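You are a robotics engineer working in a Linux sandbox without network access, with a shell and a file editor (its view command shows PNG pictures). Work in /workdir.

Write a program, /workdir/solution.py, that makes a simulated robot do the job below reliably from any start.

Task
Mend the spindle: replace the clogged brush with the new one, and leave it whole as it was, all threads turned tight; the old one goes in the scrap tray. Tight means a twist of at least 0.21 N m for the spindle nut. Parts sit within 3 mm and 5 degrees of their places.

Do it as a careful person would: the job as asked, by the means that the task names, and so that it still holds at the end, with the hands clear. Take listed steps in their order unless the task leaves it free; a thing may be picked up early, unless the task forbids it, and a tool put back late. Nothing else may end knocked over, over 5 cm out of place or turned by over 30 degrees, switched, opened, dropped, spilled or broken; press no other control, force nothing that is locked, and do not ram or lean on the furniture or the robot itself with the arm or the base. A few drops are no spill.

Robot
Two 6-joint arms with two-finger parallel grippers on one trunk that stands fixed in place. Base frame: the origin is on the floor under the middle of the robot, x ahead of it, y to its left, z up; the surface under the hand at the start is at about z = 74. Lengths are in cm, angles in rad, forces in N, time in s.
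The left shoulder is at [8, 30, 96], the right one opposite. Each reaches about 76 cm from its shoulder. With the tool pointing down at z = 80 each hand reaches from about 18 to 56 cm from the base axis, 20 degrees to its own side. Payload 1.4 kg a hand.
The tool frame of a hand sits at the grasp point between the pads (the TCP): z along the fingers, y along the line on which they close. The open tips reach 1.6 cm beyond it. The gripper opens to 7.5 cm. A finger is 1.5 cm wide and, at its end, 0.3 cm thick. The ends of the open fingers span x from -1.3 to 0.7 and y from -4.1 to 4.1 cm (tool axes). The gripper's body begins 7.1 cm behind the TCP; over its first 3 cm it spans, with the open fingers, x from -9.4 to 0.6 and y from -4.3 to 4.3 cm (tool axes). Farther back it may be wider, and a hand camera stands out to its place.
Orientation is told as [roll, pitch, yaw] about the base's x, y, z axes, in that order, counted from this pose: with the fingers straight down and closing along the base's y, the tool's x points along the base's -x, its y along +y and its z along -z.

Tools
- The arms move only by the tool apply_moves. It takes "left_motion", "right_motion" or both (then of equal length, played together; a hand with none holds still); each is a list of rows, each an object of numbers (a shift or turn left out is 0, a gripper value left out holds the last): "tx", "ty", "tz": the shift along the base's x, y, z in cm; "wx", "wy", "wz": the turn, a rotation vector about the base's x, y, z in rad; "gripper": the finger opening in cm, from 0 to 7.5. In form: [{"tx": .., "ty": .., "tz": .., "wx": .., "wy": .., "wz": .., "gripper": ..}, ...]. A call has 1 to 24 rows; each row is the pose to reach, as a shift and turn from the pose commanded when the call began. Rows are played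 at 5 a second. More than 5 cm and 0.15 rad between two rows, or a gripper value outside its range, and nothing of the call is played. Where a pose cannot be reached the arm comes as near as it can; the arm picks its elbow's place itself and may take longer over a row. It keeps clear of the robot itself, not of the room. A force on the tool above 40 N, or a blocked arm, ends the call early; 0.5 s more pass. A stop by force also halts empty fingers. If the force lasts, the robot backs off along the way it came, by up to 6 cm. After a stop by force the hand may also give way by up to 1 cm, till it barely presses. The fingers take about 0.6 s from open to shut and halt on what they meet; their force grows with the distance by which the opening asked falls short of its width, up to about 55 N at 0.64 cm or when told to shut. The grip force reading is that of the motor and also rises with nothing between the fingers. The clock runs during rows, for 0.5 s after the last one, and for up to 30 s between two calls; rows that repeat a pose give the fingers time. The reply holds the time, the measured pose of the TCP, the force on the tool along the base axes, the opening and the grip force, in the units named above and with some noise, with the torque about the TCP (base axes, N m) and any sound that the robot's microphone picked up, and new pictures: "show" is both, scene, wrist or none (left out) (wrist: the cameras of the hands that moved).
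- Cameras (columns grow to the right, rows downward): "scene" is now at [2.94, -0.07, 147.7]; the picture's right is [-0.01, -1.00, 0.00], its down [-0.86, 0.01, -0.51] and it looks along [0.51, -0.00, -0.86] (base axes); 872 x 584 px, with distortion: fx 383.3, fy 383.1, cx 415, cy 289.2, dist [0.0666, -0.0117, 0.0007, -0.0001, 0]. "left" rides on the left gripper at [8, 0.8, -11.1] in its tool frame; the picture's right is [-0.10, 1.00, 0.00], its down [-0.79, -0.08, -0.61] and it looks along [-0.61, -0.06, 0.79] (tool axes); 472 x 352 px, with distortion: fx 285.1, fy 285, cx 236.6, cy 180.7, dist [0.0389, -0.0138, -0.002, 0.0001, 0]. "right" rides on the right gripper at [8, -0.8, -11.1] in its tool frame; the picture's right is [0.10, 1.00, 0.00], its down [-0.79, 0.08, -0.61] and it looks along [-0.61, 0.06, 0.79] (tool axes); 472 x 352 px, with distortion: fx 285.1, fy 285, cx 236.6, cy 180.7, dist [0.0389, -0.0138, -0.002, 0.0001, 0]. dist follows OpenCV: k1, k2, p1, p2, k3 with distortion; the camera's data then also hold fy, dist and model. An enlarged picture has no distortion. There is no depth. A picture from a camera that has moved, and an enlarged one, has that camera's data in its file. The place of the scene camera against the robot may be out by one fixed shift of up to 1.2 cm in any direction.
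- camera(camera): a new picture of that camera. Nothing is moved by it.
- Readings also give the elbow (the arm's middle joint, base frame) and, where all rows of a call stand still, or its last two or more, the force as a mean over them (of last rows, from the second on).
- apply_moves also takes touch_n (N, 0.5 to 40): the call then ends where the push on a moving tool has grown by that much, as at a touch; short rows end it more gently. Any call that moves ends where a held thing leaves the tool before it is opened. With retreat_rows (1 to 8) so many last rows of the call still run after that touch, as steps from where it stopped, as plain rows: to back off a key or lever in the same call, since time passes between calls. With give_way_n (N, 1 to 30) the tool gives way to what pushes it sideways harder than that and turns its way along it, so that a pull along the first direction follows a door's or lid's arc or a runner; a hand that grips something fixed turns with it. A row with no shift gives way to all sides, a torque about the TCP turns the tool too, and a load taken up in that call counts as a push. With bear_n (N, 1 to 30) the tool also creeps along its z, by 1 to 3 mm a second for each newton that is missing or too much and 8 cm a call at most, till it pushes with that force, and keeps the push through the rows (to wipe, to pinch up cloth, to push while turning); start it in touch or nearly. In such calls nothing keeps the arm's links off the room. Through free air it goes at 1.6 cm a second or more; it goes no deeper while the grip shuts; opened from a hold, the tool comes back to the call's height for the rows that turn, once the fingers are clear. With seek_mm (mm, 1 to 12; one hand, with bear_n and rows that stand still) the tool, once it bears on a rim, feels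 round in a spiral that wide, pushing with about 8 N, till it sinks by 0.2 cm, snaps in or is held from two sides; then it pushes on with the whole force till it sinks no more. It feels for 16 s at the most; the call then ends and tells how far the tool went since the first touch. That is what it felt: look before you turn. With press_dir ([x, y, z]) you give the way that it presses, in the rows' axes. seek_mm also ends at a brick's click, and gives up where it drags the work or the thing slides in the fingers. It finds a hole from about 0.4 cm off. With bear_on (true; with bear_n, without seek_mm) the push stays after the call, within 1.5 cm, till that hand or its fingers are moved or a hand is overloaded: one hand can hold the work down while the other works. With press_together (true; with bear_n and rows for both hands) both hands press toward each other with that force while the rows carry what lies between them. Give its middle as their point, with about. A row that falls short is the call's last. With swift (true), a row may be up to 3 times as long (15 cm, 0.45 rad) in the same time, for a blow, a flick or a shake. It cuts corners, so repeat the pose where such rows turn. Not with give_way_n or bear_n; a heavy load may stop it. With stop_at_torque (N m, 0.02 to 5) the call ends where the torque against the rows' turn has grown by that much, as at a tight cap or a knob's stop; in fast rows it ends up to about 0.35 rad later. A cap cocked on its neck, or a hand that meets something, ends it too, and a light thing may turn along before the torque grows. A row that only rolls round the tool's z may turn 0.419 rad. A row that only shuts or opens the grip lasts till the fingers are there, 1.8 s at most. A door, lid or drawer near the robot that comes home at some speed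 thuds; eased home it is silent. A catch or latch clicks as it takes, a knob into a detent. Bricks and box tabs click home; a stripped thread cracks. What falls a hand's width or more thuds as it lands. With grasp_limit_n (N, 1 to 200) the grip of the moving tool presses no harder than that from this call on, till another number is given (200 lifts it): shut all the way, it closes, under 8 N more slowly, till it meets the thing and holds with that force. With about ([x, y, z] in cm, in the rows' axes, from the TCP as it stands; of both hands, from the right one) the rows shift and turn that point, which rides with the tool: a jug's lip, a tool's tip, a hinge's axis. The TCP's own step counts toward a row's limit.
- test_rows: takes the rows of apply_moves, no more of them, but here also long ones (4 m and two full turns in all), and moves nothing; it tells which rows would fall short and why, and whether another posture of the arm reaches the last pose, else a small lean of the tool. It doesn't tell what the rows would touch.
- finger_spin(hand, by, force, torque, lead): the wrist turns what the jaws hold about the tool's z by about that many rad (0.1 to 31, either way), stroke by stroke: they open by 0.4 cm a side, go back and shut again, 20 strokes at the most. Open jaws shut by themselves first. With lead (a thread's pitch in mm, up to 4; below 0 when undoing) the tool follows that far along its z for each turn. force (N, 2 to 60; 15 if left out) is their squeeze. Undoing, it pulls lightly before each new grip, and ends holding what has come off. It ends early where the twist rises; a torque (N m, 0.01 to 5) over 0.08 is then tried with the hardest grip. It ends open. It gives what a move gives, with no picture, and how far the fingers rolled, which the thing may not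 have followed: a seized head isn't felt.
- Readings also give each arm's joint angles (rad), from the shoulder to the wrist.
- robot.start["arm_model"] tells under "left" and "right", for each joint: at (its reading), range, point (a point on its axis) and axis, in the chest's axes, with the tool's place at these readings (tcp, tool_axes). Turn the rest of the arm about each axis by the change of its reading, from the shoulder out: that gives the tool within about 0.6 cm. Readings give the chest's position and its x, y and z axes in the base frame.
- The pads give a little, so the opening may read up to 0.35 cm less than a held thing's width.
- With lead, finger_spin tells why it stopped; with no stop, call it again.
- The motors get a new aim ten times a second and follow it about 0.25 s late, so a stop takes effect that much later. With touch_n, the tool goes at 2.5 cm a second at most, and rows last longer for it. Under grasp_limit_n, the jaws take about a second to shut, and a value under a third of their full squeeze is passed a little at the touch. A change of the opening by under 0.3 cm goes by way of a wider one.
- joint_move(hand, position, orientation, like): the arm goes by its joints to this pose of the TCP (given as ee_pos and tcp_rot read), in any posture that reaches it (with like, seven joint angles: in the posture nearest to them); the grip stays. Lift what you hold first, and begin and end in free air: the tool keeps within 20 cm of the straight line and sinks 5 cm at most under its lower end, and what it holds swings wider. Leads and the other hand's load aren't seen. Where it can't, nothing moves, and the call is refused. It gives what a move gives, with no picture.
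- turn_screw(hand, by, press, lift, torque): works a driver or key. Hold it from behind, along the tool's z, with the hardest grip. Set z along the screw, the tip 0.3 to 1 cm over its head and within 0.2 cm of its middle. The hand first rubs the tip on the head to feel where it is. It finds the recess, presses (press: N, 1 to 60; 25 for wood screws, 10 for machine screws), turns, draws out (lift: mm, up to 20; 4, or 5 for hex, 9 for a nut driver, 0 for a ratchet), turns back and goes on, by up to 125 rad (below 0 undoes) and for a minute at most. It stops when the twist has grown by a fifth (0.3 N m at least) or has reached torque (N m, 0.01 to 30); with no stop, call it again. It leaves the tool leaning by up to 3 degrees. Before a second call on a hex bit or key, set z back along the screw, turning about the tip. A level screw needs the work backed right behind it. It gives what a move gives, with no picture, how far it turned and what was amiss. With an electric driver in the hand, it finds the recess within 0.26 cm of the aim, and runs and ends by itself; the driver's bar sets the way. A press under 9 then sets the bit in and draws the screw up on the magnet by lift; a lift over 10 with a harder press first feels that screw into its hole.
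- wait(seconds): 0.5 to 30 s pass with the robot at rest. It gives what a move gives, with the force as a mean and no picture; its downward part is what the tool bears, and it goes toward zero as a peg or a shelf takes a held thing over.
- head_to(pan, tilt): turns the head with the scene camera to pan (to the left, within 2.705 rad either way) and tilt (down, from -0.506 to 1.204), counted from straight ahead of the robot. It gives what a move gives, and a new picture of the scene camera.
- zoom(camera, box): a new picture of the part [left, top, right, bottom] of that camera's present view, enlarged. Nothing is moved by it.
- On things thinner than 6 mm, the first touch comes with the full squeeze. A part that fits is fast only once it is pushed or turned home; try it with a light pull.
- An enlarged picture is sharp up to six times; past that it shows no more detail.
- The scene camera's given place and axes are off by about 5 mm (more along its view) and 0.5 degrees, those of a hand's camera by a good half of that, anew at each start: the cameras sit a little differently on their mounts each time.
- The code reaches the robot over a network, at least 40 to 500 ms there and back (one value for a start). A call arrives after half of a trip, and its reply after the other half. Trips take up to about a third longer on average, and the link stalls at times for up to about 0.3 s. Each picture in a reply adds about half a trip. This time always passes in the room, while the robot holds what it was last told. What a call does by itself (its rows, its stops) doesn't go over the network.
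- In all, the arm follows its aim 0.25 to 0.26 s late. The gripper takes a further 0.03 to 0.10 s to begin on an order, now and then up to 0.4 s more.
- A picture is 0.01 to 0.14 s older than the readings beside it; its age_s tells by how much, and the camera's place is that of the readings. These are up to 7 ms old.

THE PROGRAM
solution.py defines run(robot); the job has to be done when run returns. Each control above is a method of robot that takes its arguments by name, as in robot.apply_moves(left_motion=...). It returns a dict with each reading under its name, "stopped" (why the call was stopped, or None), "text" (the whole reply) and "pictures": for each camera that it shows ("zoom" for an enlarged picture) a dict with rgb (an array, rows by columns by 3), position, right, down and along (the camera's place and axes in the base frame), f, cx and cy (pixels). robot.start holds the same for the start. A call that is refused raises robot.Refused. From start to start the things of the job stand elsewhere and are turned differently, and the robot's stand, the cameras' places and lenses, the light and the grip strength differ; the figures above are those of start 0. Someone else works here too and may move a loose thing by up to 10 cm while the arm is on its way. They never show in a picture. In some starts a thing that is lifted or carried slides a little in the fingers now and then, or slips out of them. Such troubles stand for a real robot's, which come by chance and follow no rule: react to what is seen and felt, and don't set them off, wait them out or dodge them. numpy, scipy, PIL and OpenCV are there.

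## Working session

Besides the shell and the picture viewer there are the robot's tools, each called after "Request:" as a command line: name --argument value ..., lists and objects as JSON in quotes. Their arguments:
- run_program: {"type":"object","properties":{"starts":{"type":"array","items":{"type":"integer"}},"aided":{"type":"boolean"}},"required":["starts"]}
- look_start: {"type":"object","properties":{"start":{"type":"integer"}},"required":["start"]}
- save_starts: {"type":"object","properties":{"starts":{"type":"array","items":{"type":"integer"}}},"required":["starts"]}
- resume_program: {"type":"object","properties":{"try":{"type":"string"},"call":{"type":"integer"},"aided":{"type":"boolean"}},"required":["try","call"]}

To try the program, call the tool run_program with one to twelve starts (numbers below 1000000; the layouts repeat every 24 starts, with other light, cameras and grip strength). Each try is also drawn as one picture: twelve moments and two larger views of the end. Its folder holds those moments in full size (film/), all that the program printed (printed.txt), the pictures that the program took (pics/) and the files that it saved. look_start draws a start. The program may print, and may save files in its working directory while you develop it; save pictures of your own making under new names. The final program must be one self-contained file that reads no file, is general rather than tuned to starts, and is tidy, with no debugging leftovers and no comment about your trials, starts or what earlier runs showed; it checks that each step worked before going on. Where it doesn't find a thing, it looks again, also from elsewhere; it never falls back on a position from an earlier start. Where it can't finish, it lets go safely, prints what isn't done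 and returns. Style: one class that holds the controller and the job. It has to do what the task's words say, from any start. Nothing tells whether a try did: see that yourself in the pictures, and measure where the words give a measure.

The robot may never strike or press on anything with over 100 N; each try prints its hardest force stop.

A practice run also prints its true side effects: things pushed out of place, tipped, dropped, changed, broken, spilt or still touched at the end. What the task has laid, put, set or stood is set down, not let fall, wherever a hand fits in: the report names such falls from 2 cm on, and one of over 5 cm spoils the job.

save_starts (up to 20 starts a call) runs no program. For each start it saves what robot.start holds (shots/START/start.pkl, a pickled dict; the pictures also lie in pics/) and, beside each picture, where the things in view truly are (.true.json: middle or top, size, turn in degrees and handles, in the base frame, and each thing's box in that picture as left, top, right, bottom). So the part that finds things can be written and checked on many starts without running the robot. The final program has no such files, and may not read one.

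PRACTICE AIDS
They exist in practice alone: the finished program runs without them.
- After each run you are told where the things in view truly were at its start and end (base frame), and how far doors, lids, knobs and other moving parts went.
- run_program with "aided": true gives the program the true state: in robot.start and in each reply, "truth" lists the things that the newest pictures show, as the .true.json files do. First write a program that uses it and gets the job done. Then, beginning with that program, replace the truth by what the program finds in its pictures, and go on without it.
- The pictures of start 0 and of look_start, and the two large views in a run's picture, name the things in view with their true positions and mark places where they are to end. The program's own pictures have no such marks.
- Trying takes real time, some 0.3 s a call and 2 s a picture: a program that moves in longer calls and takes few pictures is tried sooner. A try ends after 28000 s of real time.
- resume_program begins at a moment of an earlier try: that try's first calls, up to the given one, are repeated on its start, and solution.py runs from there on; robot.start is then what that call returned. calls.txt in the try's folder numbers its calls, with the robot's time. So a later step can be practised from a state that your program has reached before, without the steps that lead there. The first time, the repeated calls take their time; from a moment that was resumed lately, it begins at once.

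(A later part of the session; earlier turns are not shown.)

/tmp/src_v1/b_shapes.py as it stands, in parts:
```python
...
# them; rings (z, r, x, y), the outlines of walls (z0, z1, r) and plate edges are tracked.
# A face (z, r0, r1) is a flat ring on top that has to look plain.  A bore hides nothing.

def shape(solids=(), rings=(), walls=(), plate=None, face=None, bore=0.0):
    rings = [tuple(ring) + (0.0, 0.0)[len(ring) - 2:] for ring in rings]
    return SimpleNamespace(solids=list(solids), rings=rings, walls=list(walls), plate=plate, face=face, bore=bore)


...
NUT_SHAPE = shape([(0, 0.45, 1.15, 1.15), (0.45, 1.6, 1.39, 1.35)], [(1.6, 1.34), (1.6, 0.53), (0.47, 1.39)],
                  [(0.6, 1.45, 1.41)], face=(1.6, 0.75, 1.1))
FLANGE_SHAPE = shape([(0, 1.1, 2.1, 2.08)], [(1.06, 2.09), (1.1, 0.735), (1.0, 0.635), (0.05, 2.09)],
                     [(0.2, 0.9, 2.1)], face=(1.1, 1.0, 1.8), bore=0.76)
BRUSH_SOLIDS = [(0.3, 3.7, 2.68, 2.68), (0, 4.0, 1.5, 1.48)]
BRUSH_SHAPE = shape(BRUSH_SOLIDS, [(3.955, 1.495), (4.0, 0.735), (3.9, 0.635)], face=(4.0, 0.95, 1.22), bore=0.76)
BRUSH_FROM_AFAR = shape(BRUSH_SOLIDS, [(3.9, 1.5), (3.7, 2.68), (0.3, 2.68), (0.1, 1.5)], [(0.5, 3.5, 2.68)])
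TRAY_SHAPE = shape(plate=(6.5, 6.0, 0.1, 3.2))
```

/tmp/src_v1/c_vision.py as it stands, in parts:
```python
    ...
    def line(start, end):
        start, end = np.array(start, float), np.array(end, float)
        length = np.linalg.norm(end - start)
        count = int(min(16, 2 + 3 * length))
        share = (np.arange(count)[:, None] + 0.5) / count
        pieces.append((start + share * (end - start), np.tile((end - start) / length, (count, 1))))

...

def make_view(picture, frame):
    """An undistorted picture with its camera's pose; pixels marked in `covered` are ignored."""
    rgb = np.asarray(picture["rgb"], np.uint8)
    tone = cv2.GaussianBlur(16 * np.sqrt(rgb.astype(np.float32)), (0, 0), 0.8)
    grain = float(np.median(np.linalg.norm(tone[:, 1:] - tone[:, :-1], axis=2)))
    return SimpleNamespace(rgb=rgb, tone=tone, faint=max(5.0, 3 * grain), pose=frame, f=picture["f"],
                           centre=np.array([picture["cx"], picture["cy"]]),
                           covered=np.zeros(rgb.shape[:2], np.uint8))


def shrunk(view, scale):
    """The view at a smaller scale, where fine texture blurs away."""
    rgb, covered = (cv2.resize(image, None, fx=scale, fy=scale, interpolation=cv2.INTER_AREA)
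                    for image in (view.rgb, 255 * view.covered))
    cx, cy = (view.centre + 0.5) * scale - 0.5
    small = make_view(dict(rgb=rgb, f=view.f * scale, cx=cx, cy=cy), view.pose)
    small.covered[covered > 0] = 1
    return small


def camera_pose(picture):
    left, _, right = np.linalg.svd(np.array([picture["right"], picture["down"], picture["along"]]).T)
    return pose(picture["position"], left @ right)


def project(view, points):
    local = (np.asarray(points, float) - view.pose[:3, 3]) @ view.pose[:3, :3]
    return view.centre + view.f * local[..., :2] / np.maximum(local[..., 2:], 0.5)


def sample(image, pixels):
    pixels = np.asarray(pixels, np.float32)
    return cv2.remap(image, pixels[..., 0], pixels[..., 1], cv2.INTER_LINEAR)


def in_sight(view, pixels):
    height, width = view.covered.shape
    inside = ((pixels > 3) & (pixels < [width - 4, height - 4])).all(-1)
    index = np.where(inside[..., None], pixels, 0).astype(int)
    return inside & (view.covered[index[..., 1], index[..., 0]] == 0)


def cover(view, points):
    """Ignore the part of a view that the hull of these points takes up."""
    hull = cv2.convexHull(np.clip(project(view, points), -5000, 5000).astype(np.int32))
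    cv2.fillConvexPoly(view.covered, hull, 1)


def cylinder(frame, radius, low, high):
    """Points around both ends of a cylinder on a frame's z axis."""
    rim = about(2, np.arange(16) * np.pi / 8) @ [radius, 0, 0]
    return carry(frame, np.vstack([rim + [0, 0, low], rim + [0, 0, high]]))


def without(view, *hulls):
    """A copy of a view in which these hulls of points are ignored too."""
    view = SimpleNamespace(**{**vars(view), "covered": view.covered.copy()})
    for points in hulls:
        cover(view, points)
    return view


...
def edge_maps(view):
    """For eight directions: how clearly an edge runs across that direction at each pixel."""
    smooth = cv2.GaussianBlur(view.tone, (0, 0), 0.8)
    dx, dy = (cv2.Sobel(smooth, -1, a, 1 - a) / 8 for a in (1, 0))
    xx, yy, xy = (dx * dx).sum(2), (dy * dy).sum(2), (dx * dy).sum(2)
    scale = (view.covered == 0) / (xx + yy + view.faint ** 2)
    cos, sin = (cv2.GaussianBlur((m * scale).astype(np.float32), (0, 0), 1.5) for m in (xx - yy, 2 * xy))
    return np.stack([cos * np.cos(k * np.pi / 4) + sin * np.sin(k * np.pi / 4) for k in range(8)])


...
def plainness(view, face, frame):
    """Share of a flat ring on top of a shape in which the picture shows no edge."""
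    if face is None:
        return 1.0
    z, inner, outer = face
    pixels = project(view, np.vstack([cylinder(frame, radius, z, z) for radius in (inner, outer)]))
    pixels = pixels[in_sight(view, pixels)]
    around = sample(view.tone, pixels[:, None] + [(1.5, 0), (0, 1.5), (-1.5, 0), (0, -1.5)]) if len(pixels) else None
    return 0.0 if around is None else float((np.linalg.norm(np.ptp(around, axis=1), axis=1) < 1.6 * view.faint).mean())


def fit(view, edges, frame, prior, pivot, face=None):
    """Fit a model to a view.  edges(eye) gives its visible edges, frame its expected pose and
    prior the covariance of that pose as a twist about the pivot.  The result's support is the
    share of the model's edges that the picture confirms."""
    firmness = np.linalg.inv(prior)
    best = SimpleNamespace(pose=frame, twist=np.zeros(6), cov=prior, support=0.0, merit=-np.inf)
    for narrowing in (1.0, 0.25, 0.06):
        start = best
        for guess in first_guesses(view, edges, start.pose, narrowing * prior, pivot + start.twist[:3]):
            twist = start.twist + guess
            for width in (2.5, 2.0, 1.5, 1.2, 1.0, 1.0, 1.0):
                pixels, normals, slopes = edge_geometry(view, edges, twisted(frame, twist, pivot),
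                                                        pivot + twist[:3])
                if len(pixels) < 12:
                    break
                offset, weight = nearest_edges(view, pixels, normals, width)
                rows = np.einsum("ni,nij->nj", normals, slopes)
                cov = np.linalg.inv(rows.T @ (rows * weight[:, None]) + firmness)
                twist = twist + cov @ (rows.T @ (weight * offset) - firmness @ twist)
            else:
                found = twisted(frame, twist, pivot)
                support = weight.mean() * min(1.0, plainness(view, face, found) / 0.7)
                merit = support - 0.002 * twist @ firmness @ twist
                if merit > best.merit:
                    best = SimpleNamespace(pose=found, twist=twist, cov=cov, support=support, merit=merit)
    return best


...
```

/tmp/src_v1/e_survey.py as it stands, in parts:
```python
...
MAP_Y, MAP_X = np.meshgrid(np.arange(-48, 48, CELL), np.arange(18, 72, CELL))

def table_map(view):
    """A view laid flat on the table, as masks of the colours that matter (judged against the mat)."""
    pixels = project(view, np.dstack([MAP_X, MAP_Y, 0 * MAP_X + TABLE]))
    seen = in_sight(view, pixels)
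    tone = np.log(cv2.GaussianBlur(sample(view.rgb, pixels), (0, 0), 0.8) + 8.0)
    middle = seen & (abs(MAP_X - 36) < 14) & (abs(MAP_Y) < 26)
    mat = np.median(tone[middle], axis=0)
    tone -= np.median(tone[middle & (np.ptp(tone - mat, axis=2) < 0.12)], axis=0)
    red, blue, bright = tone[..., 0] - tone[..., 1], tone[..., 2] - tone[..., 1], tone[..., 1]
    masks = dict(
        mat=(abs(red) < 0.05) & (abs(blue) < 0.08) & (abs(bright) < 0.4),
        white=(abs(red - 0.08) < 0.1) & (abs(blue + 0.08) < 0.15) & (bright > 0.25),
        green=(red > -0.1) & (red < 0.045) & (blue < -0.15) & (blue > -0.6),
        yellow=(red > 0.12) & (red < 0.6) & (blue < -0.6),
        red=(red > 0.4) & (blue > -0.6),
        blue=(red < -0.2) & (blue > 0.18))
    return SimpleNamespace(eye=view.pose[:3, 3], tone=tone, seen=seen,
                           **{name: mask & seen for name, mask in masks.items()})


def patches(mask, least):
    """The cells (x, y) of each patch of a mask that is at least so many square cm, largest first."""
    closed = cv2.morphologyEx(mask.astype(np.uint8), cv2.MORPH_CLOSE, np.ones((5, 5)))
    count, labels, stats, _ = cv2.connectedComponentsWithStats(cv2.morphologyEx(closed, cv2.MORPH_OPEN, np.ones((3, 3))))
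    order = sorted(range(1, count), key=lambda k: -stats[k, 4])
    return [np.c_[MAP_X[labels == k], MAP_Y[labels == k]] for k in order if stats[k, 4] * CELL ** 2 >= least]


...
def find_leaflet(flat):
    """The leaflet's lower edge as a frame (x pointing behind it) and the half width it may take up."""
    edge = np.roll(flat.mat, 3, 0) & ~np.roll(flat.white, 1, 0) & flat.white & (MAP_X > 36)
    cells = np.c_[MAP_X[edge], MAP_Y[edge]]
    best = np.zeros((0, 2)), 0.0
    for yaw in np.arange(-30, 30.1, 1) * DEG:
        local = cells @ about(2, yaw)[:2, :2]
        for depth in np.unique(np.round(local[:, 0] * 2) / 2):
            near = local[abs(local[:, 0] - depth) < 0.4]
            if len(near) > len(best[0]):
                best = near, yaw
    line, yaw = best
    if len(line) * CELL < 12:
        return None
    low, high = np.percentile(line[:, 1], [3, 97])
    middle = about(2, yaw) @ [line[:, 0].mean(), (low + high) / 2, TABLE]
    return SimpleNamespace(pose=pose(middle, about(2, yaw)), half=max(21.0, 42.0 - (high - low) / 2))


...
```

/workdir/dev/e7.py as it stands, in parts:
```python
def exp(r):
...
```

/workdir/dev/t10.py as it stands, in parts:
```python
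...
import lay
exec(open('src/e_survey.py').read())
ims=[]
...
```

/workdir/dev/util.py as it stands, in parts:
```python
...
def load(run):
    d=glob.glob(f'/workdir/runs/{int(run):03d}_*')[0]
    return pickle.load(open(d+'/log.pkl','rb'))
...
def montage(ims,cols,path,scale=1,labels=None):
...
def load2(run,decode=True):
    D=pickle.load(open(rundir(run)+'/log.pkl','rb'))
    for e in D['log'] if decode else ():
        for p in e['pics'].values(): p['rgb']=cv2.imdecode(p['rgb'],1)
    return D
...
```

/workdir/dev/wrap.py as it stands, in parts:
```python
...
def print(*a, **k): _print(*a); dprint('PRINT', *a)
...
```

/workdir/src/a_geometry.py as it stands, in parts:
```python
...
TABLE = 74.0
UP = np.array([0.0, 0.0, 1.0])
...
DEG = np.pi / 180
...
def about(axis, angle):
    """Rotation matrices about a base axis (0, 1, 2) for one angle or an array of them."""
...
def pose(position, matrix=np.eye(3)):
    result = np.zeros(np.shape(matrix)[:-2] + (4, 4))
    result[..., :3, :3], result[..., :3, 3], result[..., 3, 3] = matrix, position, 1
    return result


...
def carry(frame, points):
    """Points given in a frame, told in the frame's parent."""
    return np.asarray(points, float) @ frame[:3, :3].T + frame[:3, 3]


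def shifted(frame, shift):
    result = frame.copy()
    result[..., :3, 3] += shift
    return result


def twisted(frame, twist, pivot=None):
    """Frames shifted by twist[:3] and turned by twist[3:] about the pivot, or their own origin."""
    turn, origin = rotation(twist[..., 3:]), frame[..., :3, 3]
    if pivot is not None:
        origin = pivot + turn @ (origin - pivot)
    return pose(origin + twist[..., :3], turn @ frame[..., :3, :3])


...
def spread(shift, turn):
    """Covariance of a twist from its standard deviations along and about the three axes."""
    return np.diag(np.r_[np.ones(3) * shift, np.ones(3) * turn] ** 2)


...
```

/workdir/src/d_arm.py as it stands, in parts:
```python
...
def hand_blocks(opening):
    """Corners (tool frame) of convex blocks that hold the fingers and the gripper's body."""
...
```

View /workdir/view/a.png

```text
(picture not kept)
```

```bash
cd /workdir && cat > dev/d15.py <<'EOF'
# loads tagged views of a drop run, cached
import sys; sys.path.insert(0,'/workdir/dev')
from util import *
import os
exec(''.join(open(f).read() for f in sorted(glob.glob('/workdir/src/[a-y]_*.py'))))
def data(run,s):
    c=f'/tmp/d{run}_{s}.pkl'
    if not os.path.exists(c):
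        D=load2(f'{run}:{s}'); out=[]; L=D['log']
        for i,e in enumerate(L):
            t=e.get('tag')
            if t=='survey0': out.append(dict(tag='spindle',pic=list(e['pics'].values())[0],truth=e['truth'],cam='scene')); e=L[i-1]
            if t and e['pics']:
                cam=e['kw']['camera']
                out.append(dict(tag=t,pic=list(e['pics'].values())[0],truth=e['truth'],view=e.get('view'),cam=cam,w=e.get(cam+'_grip_width')))
        pickle.dump((out,L[-1].get('job')),open(c,'wb'))
    return pickle.load(open(c,'rb'))
def V(o):
    if o.get('view') is None: return make_view(o['pic'],camera_pose(o['pic']))
    v=make_view(o['pic'],o['view'][0]); v.tool=o['view'][1]
    for b in hand_blocks(o['w']): cover(v,carry(v.tool,b))
    return v
def tr(o,name):
    x=[t for t in o['truth'] if t['name']==name]; return x[0] if x else None
STARTS=(12,14,16,17,18,20,21,22,23)
EOF
cat > /tmp/c1.py <<'EOF'
import sys; sys.path.insert(0,'/workdir/dev')
from d15 import *
ims=[]
for s in (12,18,20,22):
    O,job=data(15,s)
    for o in [o for o in O if o['tag']=='survey1']+[o for o in O if o['tag'].startswith('hand15 spin')]:
        v=V(o); fl=table_map(v)
        tone=np.log(cv2.GaussianBlur(v.rgb,(0,0),1.2)+8.0)
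        px=project(v,np.c_[MAP_X[fl.mat],MAP_Y[fl.mat],np.full(fl.mat.sum(),74.)]).astype(int); ref=np.median(tone[px[:,1],px[:,0]],axis=0)
        t=tone-ref; red,blue,br=t[...,0]-t[...,1],t[...,2]-t[...,1],t[...,1]
        print(s,o['tag'],np.exp(ref).round(),(ref-ref[1]).round(2))
        g=np.clip(128+(red-blue)*400,0,255).astype(np.uint8)
        for im in (v.rgb,np.dstack([g]*3)): ims.append(cv2.resize(im,(472,330),interpolation=cv2.INTER_AREA))
montage(ims,4,'/workdir/view/a.png')
EOF
python /tmp/c1.py
```

```text
12 survey1 [ 95. 102. 107.] [-0.07  0.    0.05]
12 hand15 spindle nut [87. 93. 69.] [-0.07  0.   -0.3 ]
18 survey1 [ 84.  97. 110.] [-0.14  0.    0.13]
18 hand15 spindle nut [ 94. 104. 115.] [-0.1  0.   0.1]
20 survey1 [109. 120. 128.] [-0.1   0.    0.06]
20 hand15 spindle nut [ 97. 106. 111.] [-0.09  0.    0.05]
22 survey1 [101. 103. 102.] [-0.02  0.   -0.01]
22 hand15 spindle nut [88. 87. 80.] [ 0.01  0.   -0.08]
```

View /workdir/view/a.png

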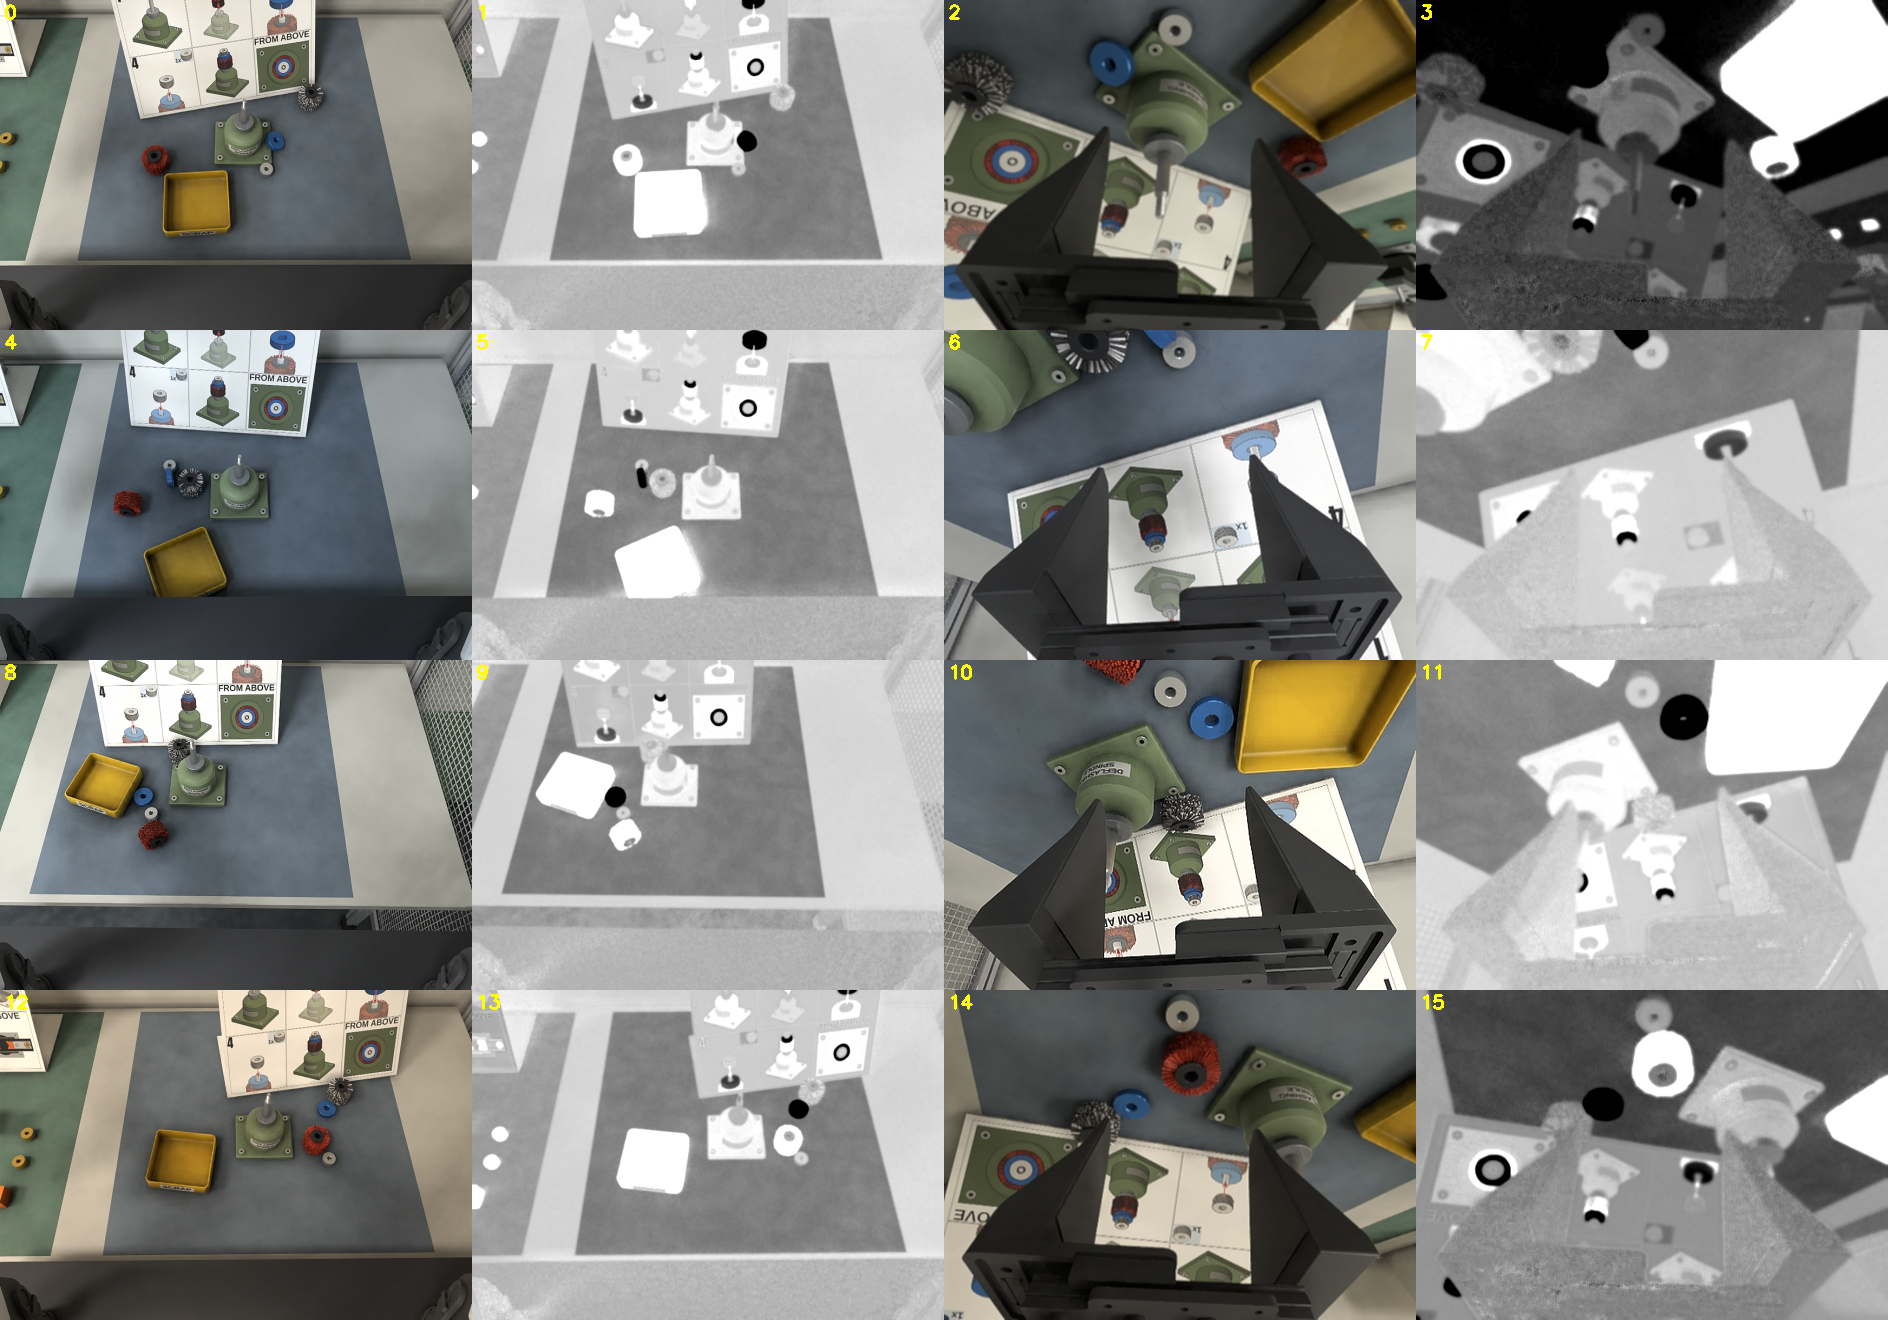

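```bash
cd /workdir && cat > /tmp/c2.py <<'EOF'
import sys; sys.path.insert(0,'/workdir/dev')
from d15 import *
def lt(rgb): return np.log(cv2.GaussianBlur(rgb,(0,0),1.2)+8.0)
def ch(t): return np.array([t[0]-t[1],t[2]-t[1],t[1]])
acc={}
for s in STARTS:
    O,job=data(15,s); fl=table_map(V([o for o in O if o['tag']=='survey1'][0])); line={}
    for o in O:
        if o['tag'] in('spindle','survey0'): continue
        v=V(o); px=project(v,np.c_[MAP_X[fl.mat],MAP_Y[fl.mat],np.full(fl.mat.sum(),74.)]); px=px[in_sight(v,px)].astype(int)
        T=lt(v.rgb); t=T[px[:,1],px[:,0]]; c=t[:,0]-t[:,2]; ref=np.median(t[c<np.median(c)+.03],axis=0)
        line.setdefault(o['cam'],[]).append(ch(ref))
        if ' ' in o['tag']:
            n=o['tag'].split(' ',1)[1]; x=tr(o,n)
            if x:
                u=project(v,np.array(x['centre'])); r=v.f*x['size'][0]/2/np.linalg.norm(v.pose[:3,3]-x['centre'])*.7
                Y,X=np.mgrid[:T.shape[0],:T.shape[1]]; m=(np.hypot(X-u[0],Y-u[1])<r)&(v.covered==0)
                if m.sum()>50:
                    d=T[m]-ref; acc.setdefault(n,[]).append(np.c_[d[:,0]-d[:,1],d[:,2]-d[:,1],d[:,1]][::max(1,m.sum()//300)])
    print(s,{k:(np.round(np.median(v,0),2).tolist(),np.round(np.ptp(v,axis=0),2).tolist()) for k,v in line.items()})
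for n,a in acc.items(): print(n); print(np.percentile(np.vstack(a),[3,10,50,90,97],axis=0).T)
EOF
python /tmp/c2.py
```

```text
12 {'scene': ([-0.08, 0.05, 4.63], [0.01, 0.01, 0.06]), 'left': ([-0.07, 0.05, 4.63], [0.01, 0.01, 0.04]), 'right': ([-0.07, 0.02, 4.58], [0.01, 0.01, 0.19])}
14 {'scene': ([-0.09, 0.07, 4.38], [0.01, 0.01, 0.26]), 'left': ([-0.14, 0.09, 4.43], [0.0, 0.0, 0.0]), 'right': ([-0.12, 0.08, 4.4], [0.01, 0.0, 0.27])}
16 {'scene': ([-0.05, 0.02, 4.61], [0.0, 0.02, 0.04]), 'left': ([-0.06, 0.03, 4.48], [0.02, 0.02, 0.19]), 'right': ([-0.09, 0.04, 4.49], [0.0, 0.0, 0.01])}
17 {'scene': ([-0.09, 0.05, 4.74], [0.0, 0.02, 0.22]), 'left': ([-0.1, 0.04, 4.7], [0.0, 0.01, 0.2]), 'right': ([-0.06, 0.02, 4.51], [0.0, 0.01, 0.02])}
18 {'scene': ([-0.15, 0.12, 4.55], [0.02, 0.01, 0.06]), 'left': ([-0.1, 0.1, 4.56], [0.02, 0.02, 0.21])}
20 {'scene': ([-0.09, 0.07, 4.74], [0.01, 0.01, 0.06]), 'left': ([-0.08, 0.05, 4.65], [0.02, 0.01, 0.24])}
21 {'scene': ([nan, nan, nan], [nan, nan, nan]), 'right': ([-0.04, 0.02, 4.47], [0.01, 0.0, 0.01])}
22 {'scene': ([-0.02, -0.01, 4.61], [0.0, 0.0, 0.04]), 'right': ([-0.05, 0.0, 4.52], [0.01, 0.01, 0.3])}
23 {'scene': ([-0.12, 0.06, 4.84], [0.01, 0.0, 0.2]), 'left': ([-0.13, 0.06, 4.81], [0.01, 0.02, 0.26]), 'right': ([-0.11, 0.06, 4.66], [0.01, 0.01, 0.25])}
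spindle nut
[[-0.235  0.     0.078  0.103  0.112]
 [-0.134 -0.124 -0.09   0.002  0.275]
 [-0.717 -0.49   0.125  0.499  0.552]]
clamp flange
[[-0.512 -0.472 -0.434 -0.048  0.   ]
 [-0.02   0.046  0.356  0.379  0.409]
 [-1.397 -0.834 -0.16   0.019  0.078]]
clogged brush
[[ 0.016  0.059  0.098  0.14   0.152]
 [-0.124 -0.11  -0.076 -0.03   0.002]
 [-1.609 -1.099 -0.511  0.221  0.491]]
new brush
[[nan nan nan nan nan]
 [nan nan nan nan nan]
 [nan nan nan nan nan]]
numpy/_core/fromnumeric.py:3860: RuntimeWarning: Mean of empty slice.
  return _methods._mean(a, axis=axis, dtype=dtype,
numpy/_core/_methods.py:144: RuntimeWarning: invalid value encountered in scalar divide
  ret = ret.dtype.type(ret / rcount)
numpy/_core/_methods.py:136: RuntimeWarning: invalid value encountered in divide
  ret = um.true_divide(
```

```bash
cd /workdir && cp -r src /tmp/src_v2 && python - <<'EOF'
p='src/c_vision.py'; s=open(p).read()
a=s.index("def shrunk(view, scale):"); b=s.index("def camera_pose(picture):")
s=s[:a]+s[b:]
s=s.replace('''def make_view(picture, frame):
    """An undistorted picture with its camera's pose; pixels marked in `covered` are ignored."""''','''def make_view(picture, frame, mat):
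    """An undistorted picture with its camera's pose and the mat's tone in that camera.
    Pixels marked in `covered` are ignored."""''')
s=s.replace('''    return SimpleNamespace(rgb=rgb, tone=tone, faint=max(5.0, 3 * grain), pose=frame, f=picture["f"],
''','''    return SimpleNamespace(rgb=rgb, tone=tone, faint=max(5.0, 3 * grain), pose=frame, mat=mat, f=picture["f"],
''')
s=s.replace('''def cover(view, points):
    """Ignore the part of a view that the hull of these points takes up."""
    hull = cv2.convexHull(np.clip(project(view, points), -5000, 5000).astype(np.int32))
    cv2.fillConvexPoly(view.covered, hull, 1)
''','''def silhouette(view, points):
    """Mask of the part of a view that the hull of these points takes up."""
    hull = cv2.convexHull(np.clip(project(view, points), -5000, 5000).astype(np.int32))
    return cv2.fillConvexPoly(np.zeros(view.covered.shape, np.uint8), hull, 1) > 0
''')
s=s.replace('''    view = SimpleNamespace(**{**vars(view), "covered": view.covered.copy()})
    for points in hulls:
        cover(view, points)
    return view
''','''    covered = np.any([view.covered] + [silhouette(view, points) for points in hulls], axis=0)
    return SimpleNamespace(**{**vars(view), "covered": covered})
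''')
s=s.replace("covered=np.zeros(rgb.shape[:2], np.uint8))","covered=np.zeros(rgb.shape[:2], bool))")
s=s.replace("return inside & (view.covered[index[..., 1], index[..., 0]] == 0)","return inside & ~view.covered[index[..., 1], index[..., 0]]")
s=s.replace("scale = (view.covered == 0) / (xx","scale = ~view.covered / (xx")
s=s.replace('''    pixels = pixels[in_sight(view, pixels)]
    around = sample(view.tone, pixels[:, None] + [(1.5, 0), (0, 1.5), (-1.5, 0), (0, -1.5)]) if len(pixels) else None
    return 0.0 if around is None else float((np.linalg.norm(np.ptp(around, axis=1), axis=1) < 1.6 * view.faint).mean())
''','''    pixels = pixels[in_sight(view, pixels)]
    if len(pixels) == 0:
        return 0.0
    around = sample(view.tone, pixels[:, None] + [(1.5, 0), (0, 1.5), (-1.5, 0), (0, -1.5)])
    return float((np.linalg.norm(np.ptp(around, axis=1), axis=1) < 1.6 * view.faint).mean())
''')
s+='''

def log_tone(rgb, blur):
    return np.log(cv2.GaussianBlur(rgb, (0, 0), blur) + 8.0)


def colours(tone):
    """Masks of the colours that matter, from log tones counted from the mat's."""
    red, blue, bright = tone[..., 0] - tone[..., 1], tone[..., 2] - tone[..., 1], tone[..., 1]
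    grey = (red > 0.035) & (red < 0.22) & (blue < 0.02) & (blue > -0.25) & (red - blue > 0.085)
    return dict(
        mat=(abs(red) < 0.05) & (abs(blue) < 0.08) & (red - blue < 0.085),
        grey=grey, dark=grey & (bright < 0.3), white=grey & (bright > 0.25),
        green=(red > -0.1) & (red < 0.045) & (blue < -0.15) & (blue > -0.6),
        yellow=(red > 0.12) & (red < 0.6) & (blue < -0.6),
        red=(red > 0.4) & (blue > -0.6),
        blue=(red < -0.2) & (blue > 0.18))


def fit_silhouette(view, colour, points, frames):
    """Slide and turn the hull of a body's points over the table, from the best of these frames,
    till it covers a patch of its colour.  The result's support tells how well the two agree."""
    scale = view.f / np.linalg.norm(frames[0][:3, 3] - view.pose[:3, 3])
    masks = colours(log_tone(view.rgb, 0.08 * scale) - view.mat)
    weight = np.where(masks[colour], 1.0, np.where(masks["grey"], -0.2, -1.0)) * ~view.covered

    def loss(frame):
        return -weight[silhouette(view, carry(frame, points))].sum()

    frame = min(frames, key=loss)
    moves = np.vstack([np.zeros(6), np.diag([1, 1, 0, 0, 0, 0.2]), -np.diag([1, 1, 0, 0, 0, 0.2])])
    moves = moves[[0, 1, 2, 6, 7, 8, 12]]
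    for size in (1.0, 1.0, 1.0, 0.6, 0.6, 0.6, 0.3, 0.3, 0.3, 0.3, 0.1, 0.1, 0.1, 0.1):
        frame = min(twisted(frame, size * moves, carry(frame, points.mean(0))), key=loss)
    inside = silhouette(view, carry(frame, points))
    near = cv2.distanceTransform(np.uint8(~inside), cv2.DIST_L2, 3) < scale
    either = (inside & (weight < -0.5)) | (near & (weight > 0))
    return SimpleNamespace(pose=frame, gain=-loss(frame), support=(inside & (weight > 0)).sum() / (either.sum() + scale ** 2))
'''
open(p,'w').write(s)

p='src/b_shapes.py'; s=open(p).read()
s=s.replace('''BRUSH_SOLIDS = [(0.3, 3.7, 2.68, 2.68), (0, 4.0, 1.5, 1.48)]
BRUSH_SHAPE = shape(BRUSH_SOLIDS, [(3.955, 1.495), (4.0, 0.735), (3.9, 0.635)], face=(4.0, 0.95, 1.22), bore=0.76)
BRUSH_FROM_AFAR = shape(BRUSH_SOLIDS, [(3.9, 1.5), (3.7, 2.68), (0.3, 2.68), (0.1, 1.5)], [(0.5, 3.5, 2.68)])
TRAY_SHAPE = shape(plate=(6.5, 6.0, 0.1, 3.2))
''','''BRUSH_SHAPE = shape([(0.3, 3.7, 2.68, 2.68), (0, 4.0, 1.5, 1.48)], [(3.955, 1.495), (4.0, 0.735), (3.9, 0.635)],
                    face=(4.0, 0.95, 1.22))
TRAY_HALF, TRAY_FLOOR, TRAY_RIM = np.array([6.5, 6.0]), 0.4, 3.2
TRAY_CORNERS = np.array([(x * (TRAY_HALF[0] - cut), y * (TRAY_HALF[1] - 0.5 + cut), z)
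                         for x in (-1, 1) for y in (-1, 1) for cut in (0, 0.5) for z in (0, TRAY_RIM)])
''')
s=s.replace('''FLANGE_SHAPE = shape(''','''NUT_UNDERSIDE = shape([(0, 1.15, 1.35, 1.39), (1.15, 1.6, 1.15, 1.15)], [(1.6, 1.12), (1.6, 0.53), (1.13, 1.39)],
                      [(0.15, 1.0, 1.41)], face=(1.6, 0.72, 0.92))
FLANGE_SHAPE = shape(''')
s=s.replace(", face=(1.1, 1.0, 1.8), bore=0.76)",", face=(1.1, 1.0, 1.8))")
s=s.replace(", face=None, bore=0.0):",", face=None):").replace(", face=face, bore=bore)",", face=face)").replace("  A bore hides nothing.","")
open(p,'w').write(s)

p='src/e_survey.py'; s=open(p).read()
a=s.index("def table_map(view):"); b=s.index("def patches(")
s=s[:a]+'''def table_map(view):
    """A view laid flat on the table: the log tone of each cell, and whether it is seen."""
    pixels = project(view, np.dstack([MAP_X, MAP_Y, 0 * MAP_X + TABLE]))
    return log_tone(sample(view.rgb, pixels), 0.8), in_sight(view, pixels)


def mat_tone(view, cells):
    """The mat's tone in a view, from cells of the map of which many show it."""
    tone, seen = table_map(view)
    tone = tone[cells & seen]
    warmth = tone[:, 0] - tone[:, 2]
    return np.median(tone[warmth < np.percentile(warmth, 25) + 0.05], axis=0)


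def colour_map(view):
    tone, seen = table_map(view)
    masks = {name: mask & seen for name, mask in colours(tone - view.mat).items()}
    return SimpleNamespace(eye=view.pose[:3, 3], tone=tone, masks=masks)


'''+s[b:]
s=s.replace('''    count, labels, stats, _ = cv2.connectedComponentsWithStats(cv2.morphologyEx(closed, cv2.MORPH_OPEN, np.ones((3, 3))))
''','''    opened = cv2.morphologyEx(closed, cv2.MORPH_OPEN, np.ones((3, 3)))
    count, labels, stats, _ = cv2.connectedComponentsWithStats(opened)
''')
s=s.replace('''    edge = np.roll(flat.mat, 3, 0) & ~np.roll(flat.white, 1, 0) & flat.white & (MAP_X > 36)
''','''    mat, white = flat.masks["mat"], flat.masks["white"]
    edge = np.roll(mat, 3, 0) & ~np.roll(white, 1, 0) & white & (MAP_X > 36)
''')
s+='''

def resting(thing, spot, heading=0.0, tip=0.0):
    """Poses of a part that rests with its middle over a spot, tipped by an angle along a heading."""
    height = thing.height / 2 * abs(np.cos(tip)) + thing.width / 2 * abs(np.sin(tip))
    return pose(spot + UP * height, about(2, heading) @ about(1, -tip)) @ pose(UP * -thing.height / 2)


def middle_of(thing, frame):
    return carry(frame, UP * thing.height / 2)


def recognise(view, thing, spot):
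    """The pose of a loose part near a spot, however it lies; None if the view does not show it."""
    points = np.vstack([cylinder(np.eye(4), radius, low, high) for low, high, radius, _ in thing.shape.solids])
    over = pose(UP * thing.height, about(0, np.pi))
    standing = fit_silhouette(view, thing.colour, points, [resting(thing, spot)])
    lying = fit_silhouette(view, thing.colour, points, resting(thing, spot, np.arange(12) * np.pi / 12, np.pi / 2))
    if lying.pose[:3, 2] @ (view.pose[:3, 3] - spot) < 0:
        lying.pose = lying.pose @ over
    sides = [(thing.shape, np.eye(4))] + ([(thing.underside, over)] if thing.underside else [])
    trials = [(resting(thing, spot), spread([0.6, 0.6, 0.15], 0.5 * DEG)),
              (standing.pose, spread([0.3, 0.3, 0.25], 0.5 * DEG)),
              (shifted(standing.pose, UP * 0.5), spread([0.5, 0.5, 0.5], 10 * DEG)),
              (lying.pose, spread([0.4, 0.4, 0.3], [1 * DEG, 1 * DEG, 12 * DEG]))]
    best, least = None, 0.5
    for frame, prior in trials:
        for body, turn in sides:
            found = fit_shape(view, body, frame, prior, middle_of(thing, frame))
            if found.support > least:
                best, least = found.pose @ turn, found.support + 0.04
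    if best is None and thing.shape is BRUSH_SHAPE and lying.support > 0.75 and lying.gain > standing.gain:
        return lying.pose
    return best
'''
open(p,'w').write(s)
EOF
sed -i 's/make_view(o\[.pic.\],camera_pose(o\[.pic.\]))/make_view(o["pic"],camera_pose(o["pic"]),o.get("mat"))/; s/v=make_view(o\[.pic.\],o\[.view.\]\[0\])/v=make_view(o["pic"],o["view"][0],o.get("mat"))/; s/    for b in hand_blocks(o\[.w.\]): cover(v,carry(v.tool,b))/    v=without(v,*[carry(v.tool,b) for b in hand_blocks(o["w"])])/' dev/d15.py
cat >> dev/d15.py <<'EOF'
def prep(run,s):
    O,job=data(run,s); o=[o for o in O if o['tag']=='survey0'][0]
    ref={'scene':mat_tone(V(o),(abs(MAP_X-36)<14)&(abs(MAP_Y)<26))}; o['mat']=ref['scene']; fl=colour_map(V(o))
    for o in O:
        if o['cam'] not in ref: ref[o['cam']]=mat_tone(V(o),fl.masks['mat'])
        o['mat']=ref[o['cam']]
    return O,job,fl
def P(name):
    sh,w,h,c,u={'spindle nut':(NUT_SHAPE,2.75,1.6,'grey',NUT_UNDERSIDE),'clamp flange':(FLANGE_SHAPE,4.1,1.1,'blue',None),'clogged brush':(BRUSH_SHAPE,5.43,4,'dark',None),'new brush':(BRUSH_SHAPE,5.43,4,'red',None)}[name]
    return SimpleNamespace(name=name,shape=sh,width=w,height=h,colour=c,underside=u)
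EOF
cat > dev/t15.py <<'EOF'
from d15 import *
import time
_fs=fit_shape; SUP=[]
def fit_shape(*a):
    r=_fs(*a); SUP.append('%.2f'%r.support); return r
_fl=fit_silhouette
def fit_silhouette(*a):
    r=_fl(*a); SUP.append('s%.2f/%.0f'%(r.support,r.gain/100)); return r
rng=np.random.default_rng(0)
for s in map(int,sys.argv[3:]):
    O,job,fl=prep(int(sys.argv[1]),s)
    for o in O:
        if not any(o['tag'].startswith(x) for x in sys.argv[2].split(',')): continue
        n=o['tag'].split(' ',1)[1]; x=tr(o,n)
        if not x: continue
        th=P(n); SUP.clear(); t=time.time()
        r=recognise(V(o),th,np.r_[x['centre'][:2]+rng.normal(size=2)*.5,74])
        print(s,o['tag'][:12],'true tilt',x['tilt'],'yaw',x['yaw'],'|',None if r is None else ('tilt %.0f az %.0f'%(np.arccos(r[2,2])/DEG,np.arctan2(r[1,2],r[0,2])/DEG),(middle_of(th,r)-x['centre']).round(1).tolist()),' '.join(SUP),'%.1fs'%(time.time()-t),flush=True)
EOF
(python dev/t15.py 15 hand6 12 14 16 17 18 > /tmp/o1 2>&1 &  python dev/t15.py 15 hand6 20 21 22 23 > /tmp/o2 2>&1; wait); cat /tmp/o1 /tmp/o2
```

```text
12 hand6 new br true tilt 0 yaw 133.0 | ('tilt 0 az 20', [0.9, -0.5, -0.2])  0.7s
12 hand6 spindl true tilt 0 yaw 14.0 | ('tilt 0 az -135', [0.8, -0.6, 0.2])  1.3s
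12 hand6 clamp  true tilt 153 yaw 13.0 | ('tilt 26 az -91', [0.9, -0.8, 0.0])  0.8s
12 hand6 clogge true tilt 180 yaw -32.0 | ('tilt 0 az 91', [1.0, -0.9, -0.1])  0.7s
14 hand6 clamp  true tilt 0 yaw -86.0 | ('tilt 0 az 48', [0.9, 0.6, -0.1])  0.9s
14 hand6 new br true tilt 90 yaw 57.0 | ('tilt 90 az 146', [1.0, 0.6, -0.3])  0.6s
16 hand6 clogge true tilt 180 yaw 35.0 | ('tilt 0 az -12', [-0.9, 0.9, -0.1])  0.7s
16 hand6 new br true tilt 180 yaw 110.0 | ('tilt 0 az 174', [-0.7, 1.2, -0.2])  0.6s
16 hand6 clamp  true tilt 180 yaw -147.0 | ('tilt 1 az 91', [-0.7, 0.5, -0.1])  0.9s
17 hand6 clogge true tilt 0 yaw -127.0 | ('tilt 0 az 10', [0.4, 0.2, -0.0])  0.7s
17 hand6 new br true tilt 180 yaw 150.0 | ('tilt 0 az 32', [0.5, 0.6, -0.0])  0.7s
17 hand6 spindl true tilt 0 yaw -123.0 | ('tilt 0 az -152', [0.3, 0.3, -0.0])  1.4s
18 hand6 spindl true tilt 0 yaw -61.0 | ('tilt 0 az 80', [0.2, 0.4, -0.0])  1.4s
18 hand6 clamp  true tilt 90 yaw 11.0 | None  0.8s
18 hand6 clogge true tilt 0 yaw 63.0 | ('tilt 0 az -1', [0.3, 0.3, -0.2])  0.6s
18 hand6 new br true tilt 90 yaw -89.0 | ('tilt 89 az -179', [0.3, 0.6, -0.2])  0.6s
20 hand6 spindl true tilt 0 yaw -29.0 | ('tilt 0 az 156', [0.5, -0.2, 0.0])  1.3s
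20 hand6 clamp  true tilt 180 yaw -127.0 | ('tilt 0 az -101', [0.7, 0.0, -0.0])  0.9s
20 hand6 clogge true tilt 166 yaw -26.0 | ('tilt 14 az 2', [0.7, -0.6, -0.1])  0.6s
20 hand6 new br true tilt 90 yaw -55.0 | ('tilt 91 az -145', [0.7, -0.1, -0.2])  0.6s
21 hand6 clogge true tilt 90 yaw -73.0 | None  0.6s
22 hand6 spindl true tilt 0 yaw 3.0 | ('tilt 0 az 173', [-0.2, -0.3, 0.1])  1.5s
22 hand6 clamp  true tilt 0 yaw -129.0 | ('tilt 0 az 72', [-0.0, -0.4, -0.1])  0.9s
22 hand6 clogge true tilt 180 yaw -48.0 | ('tilt 0 az 62', [-0.1, -0.5, -0.2])  0.6s
22 hand6 new br true tilt 180 yaw 10.0 | ('tilt 0 az 85', [-0.1, -0.3, -0.1])  0.6s
23 hand6 spindl true tilt 0 yaw -4.0 | ('tilt 0 az 151', [1.1, -0.3, 0.0])  1.3s
23 hand6 clamp  true tilt 0 yaw -67.0 | ('tilt 0 az 6', [1.2, -0.5, -0.1])  0.8s
23 hand6 clogge true tilt 0 yaw -123.0 | ('tilt 0 az 54', [1.3, -0.5, -0.2])  0.6s
23 hand6 new br true tilt 0 yaw 39.0 | ('tilt 0 az 109', [1.3, -0.7, -0.0])  0.6s
```

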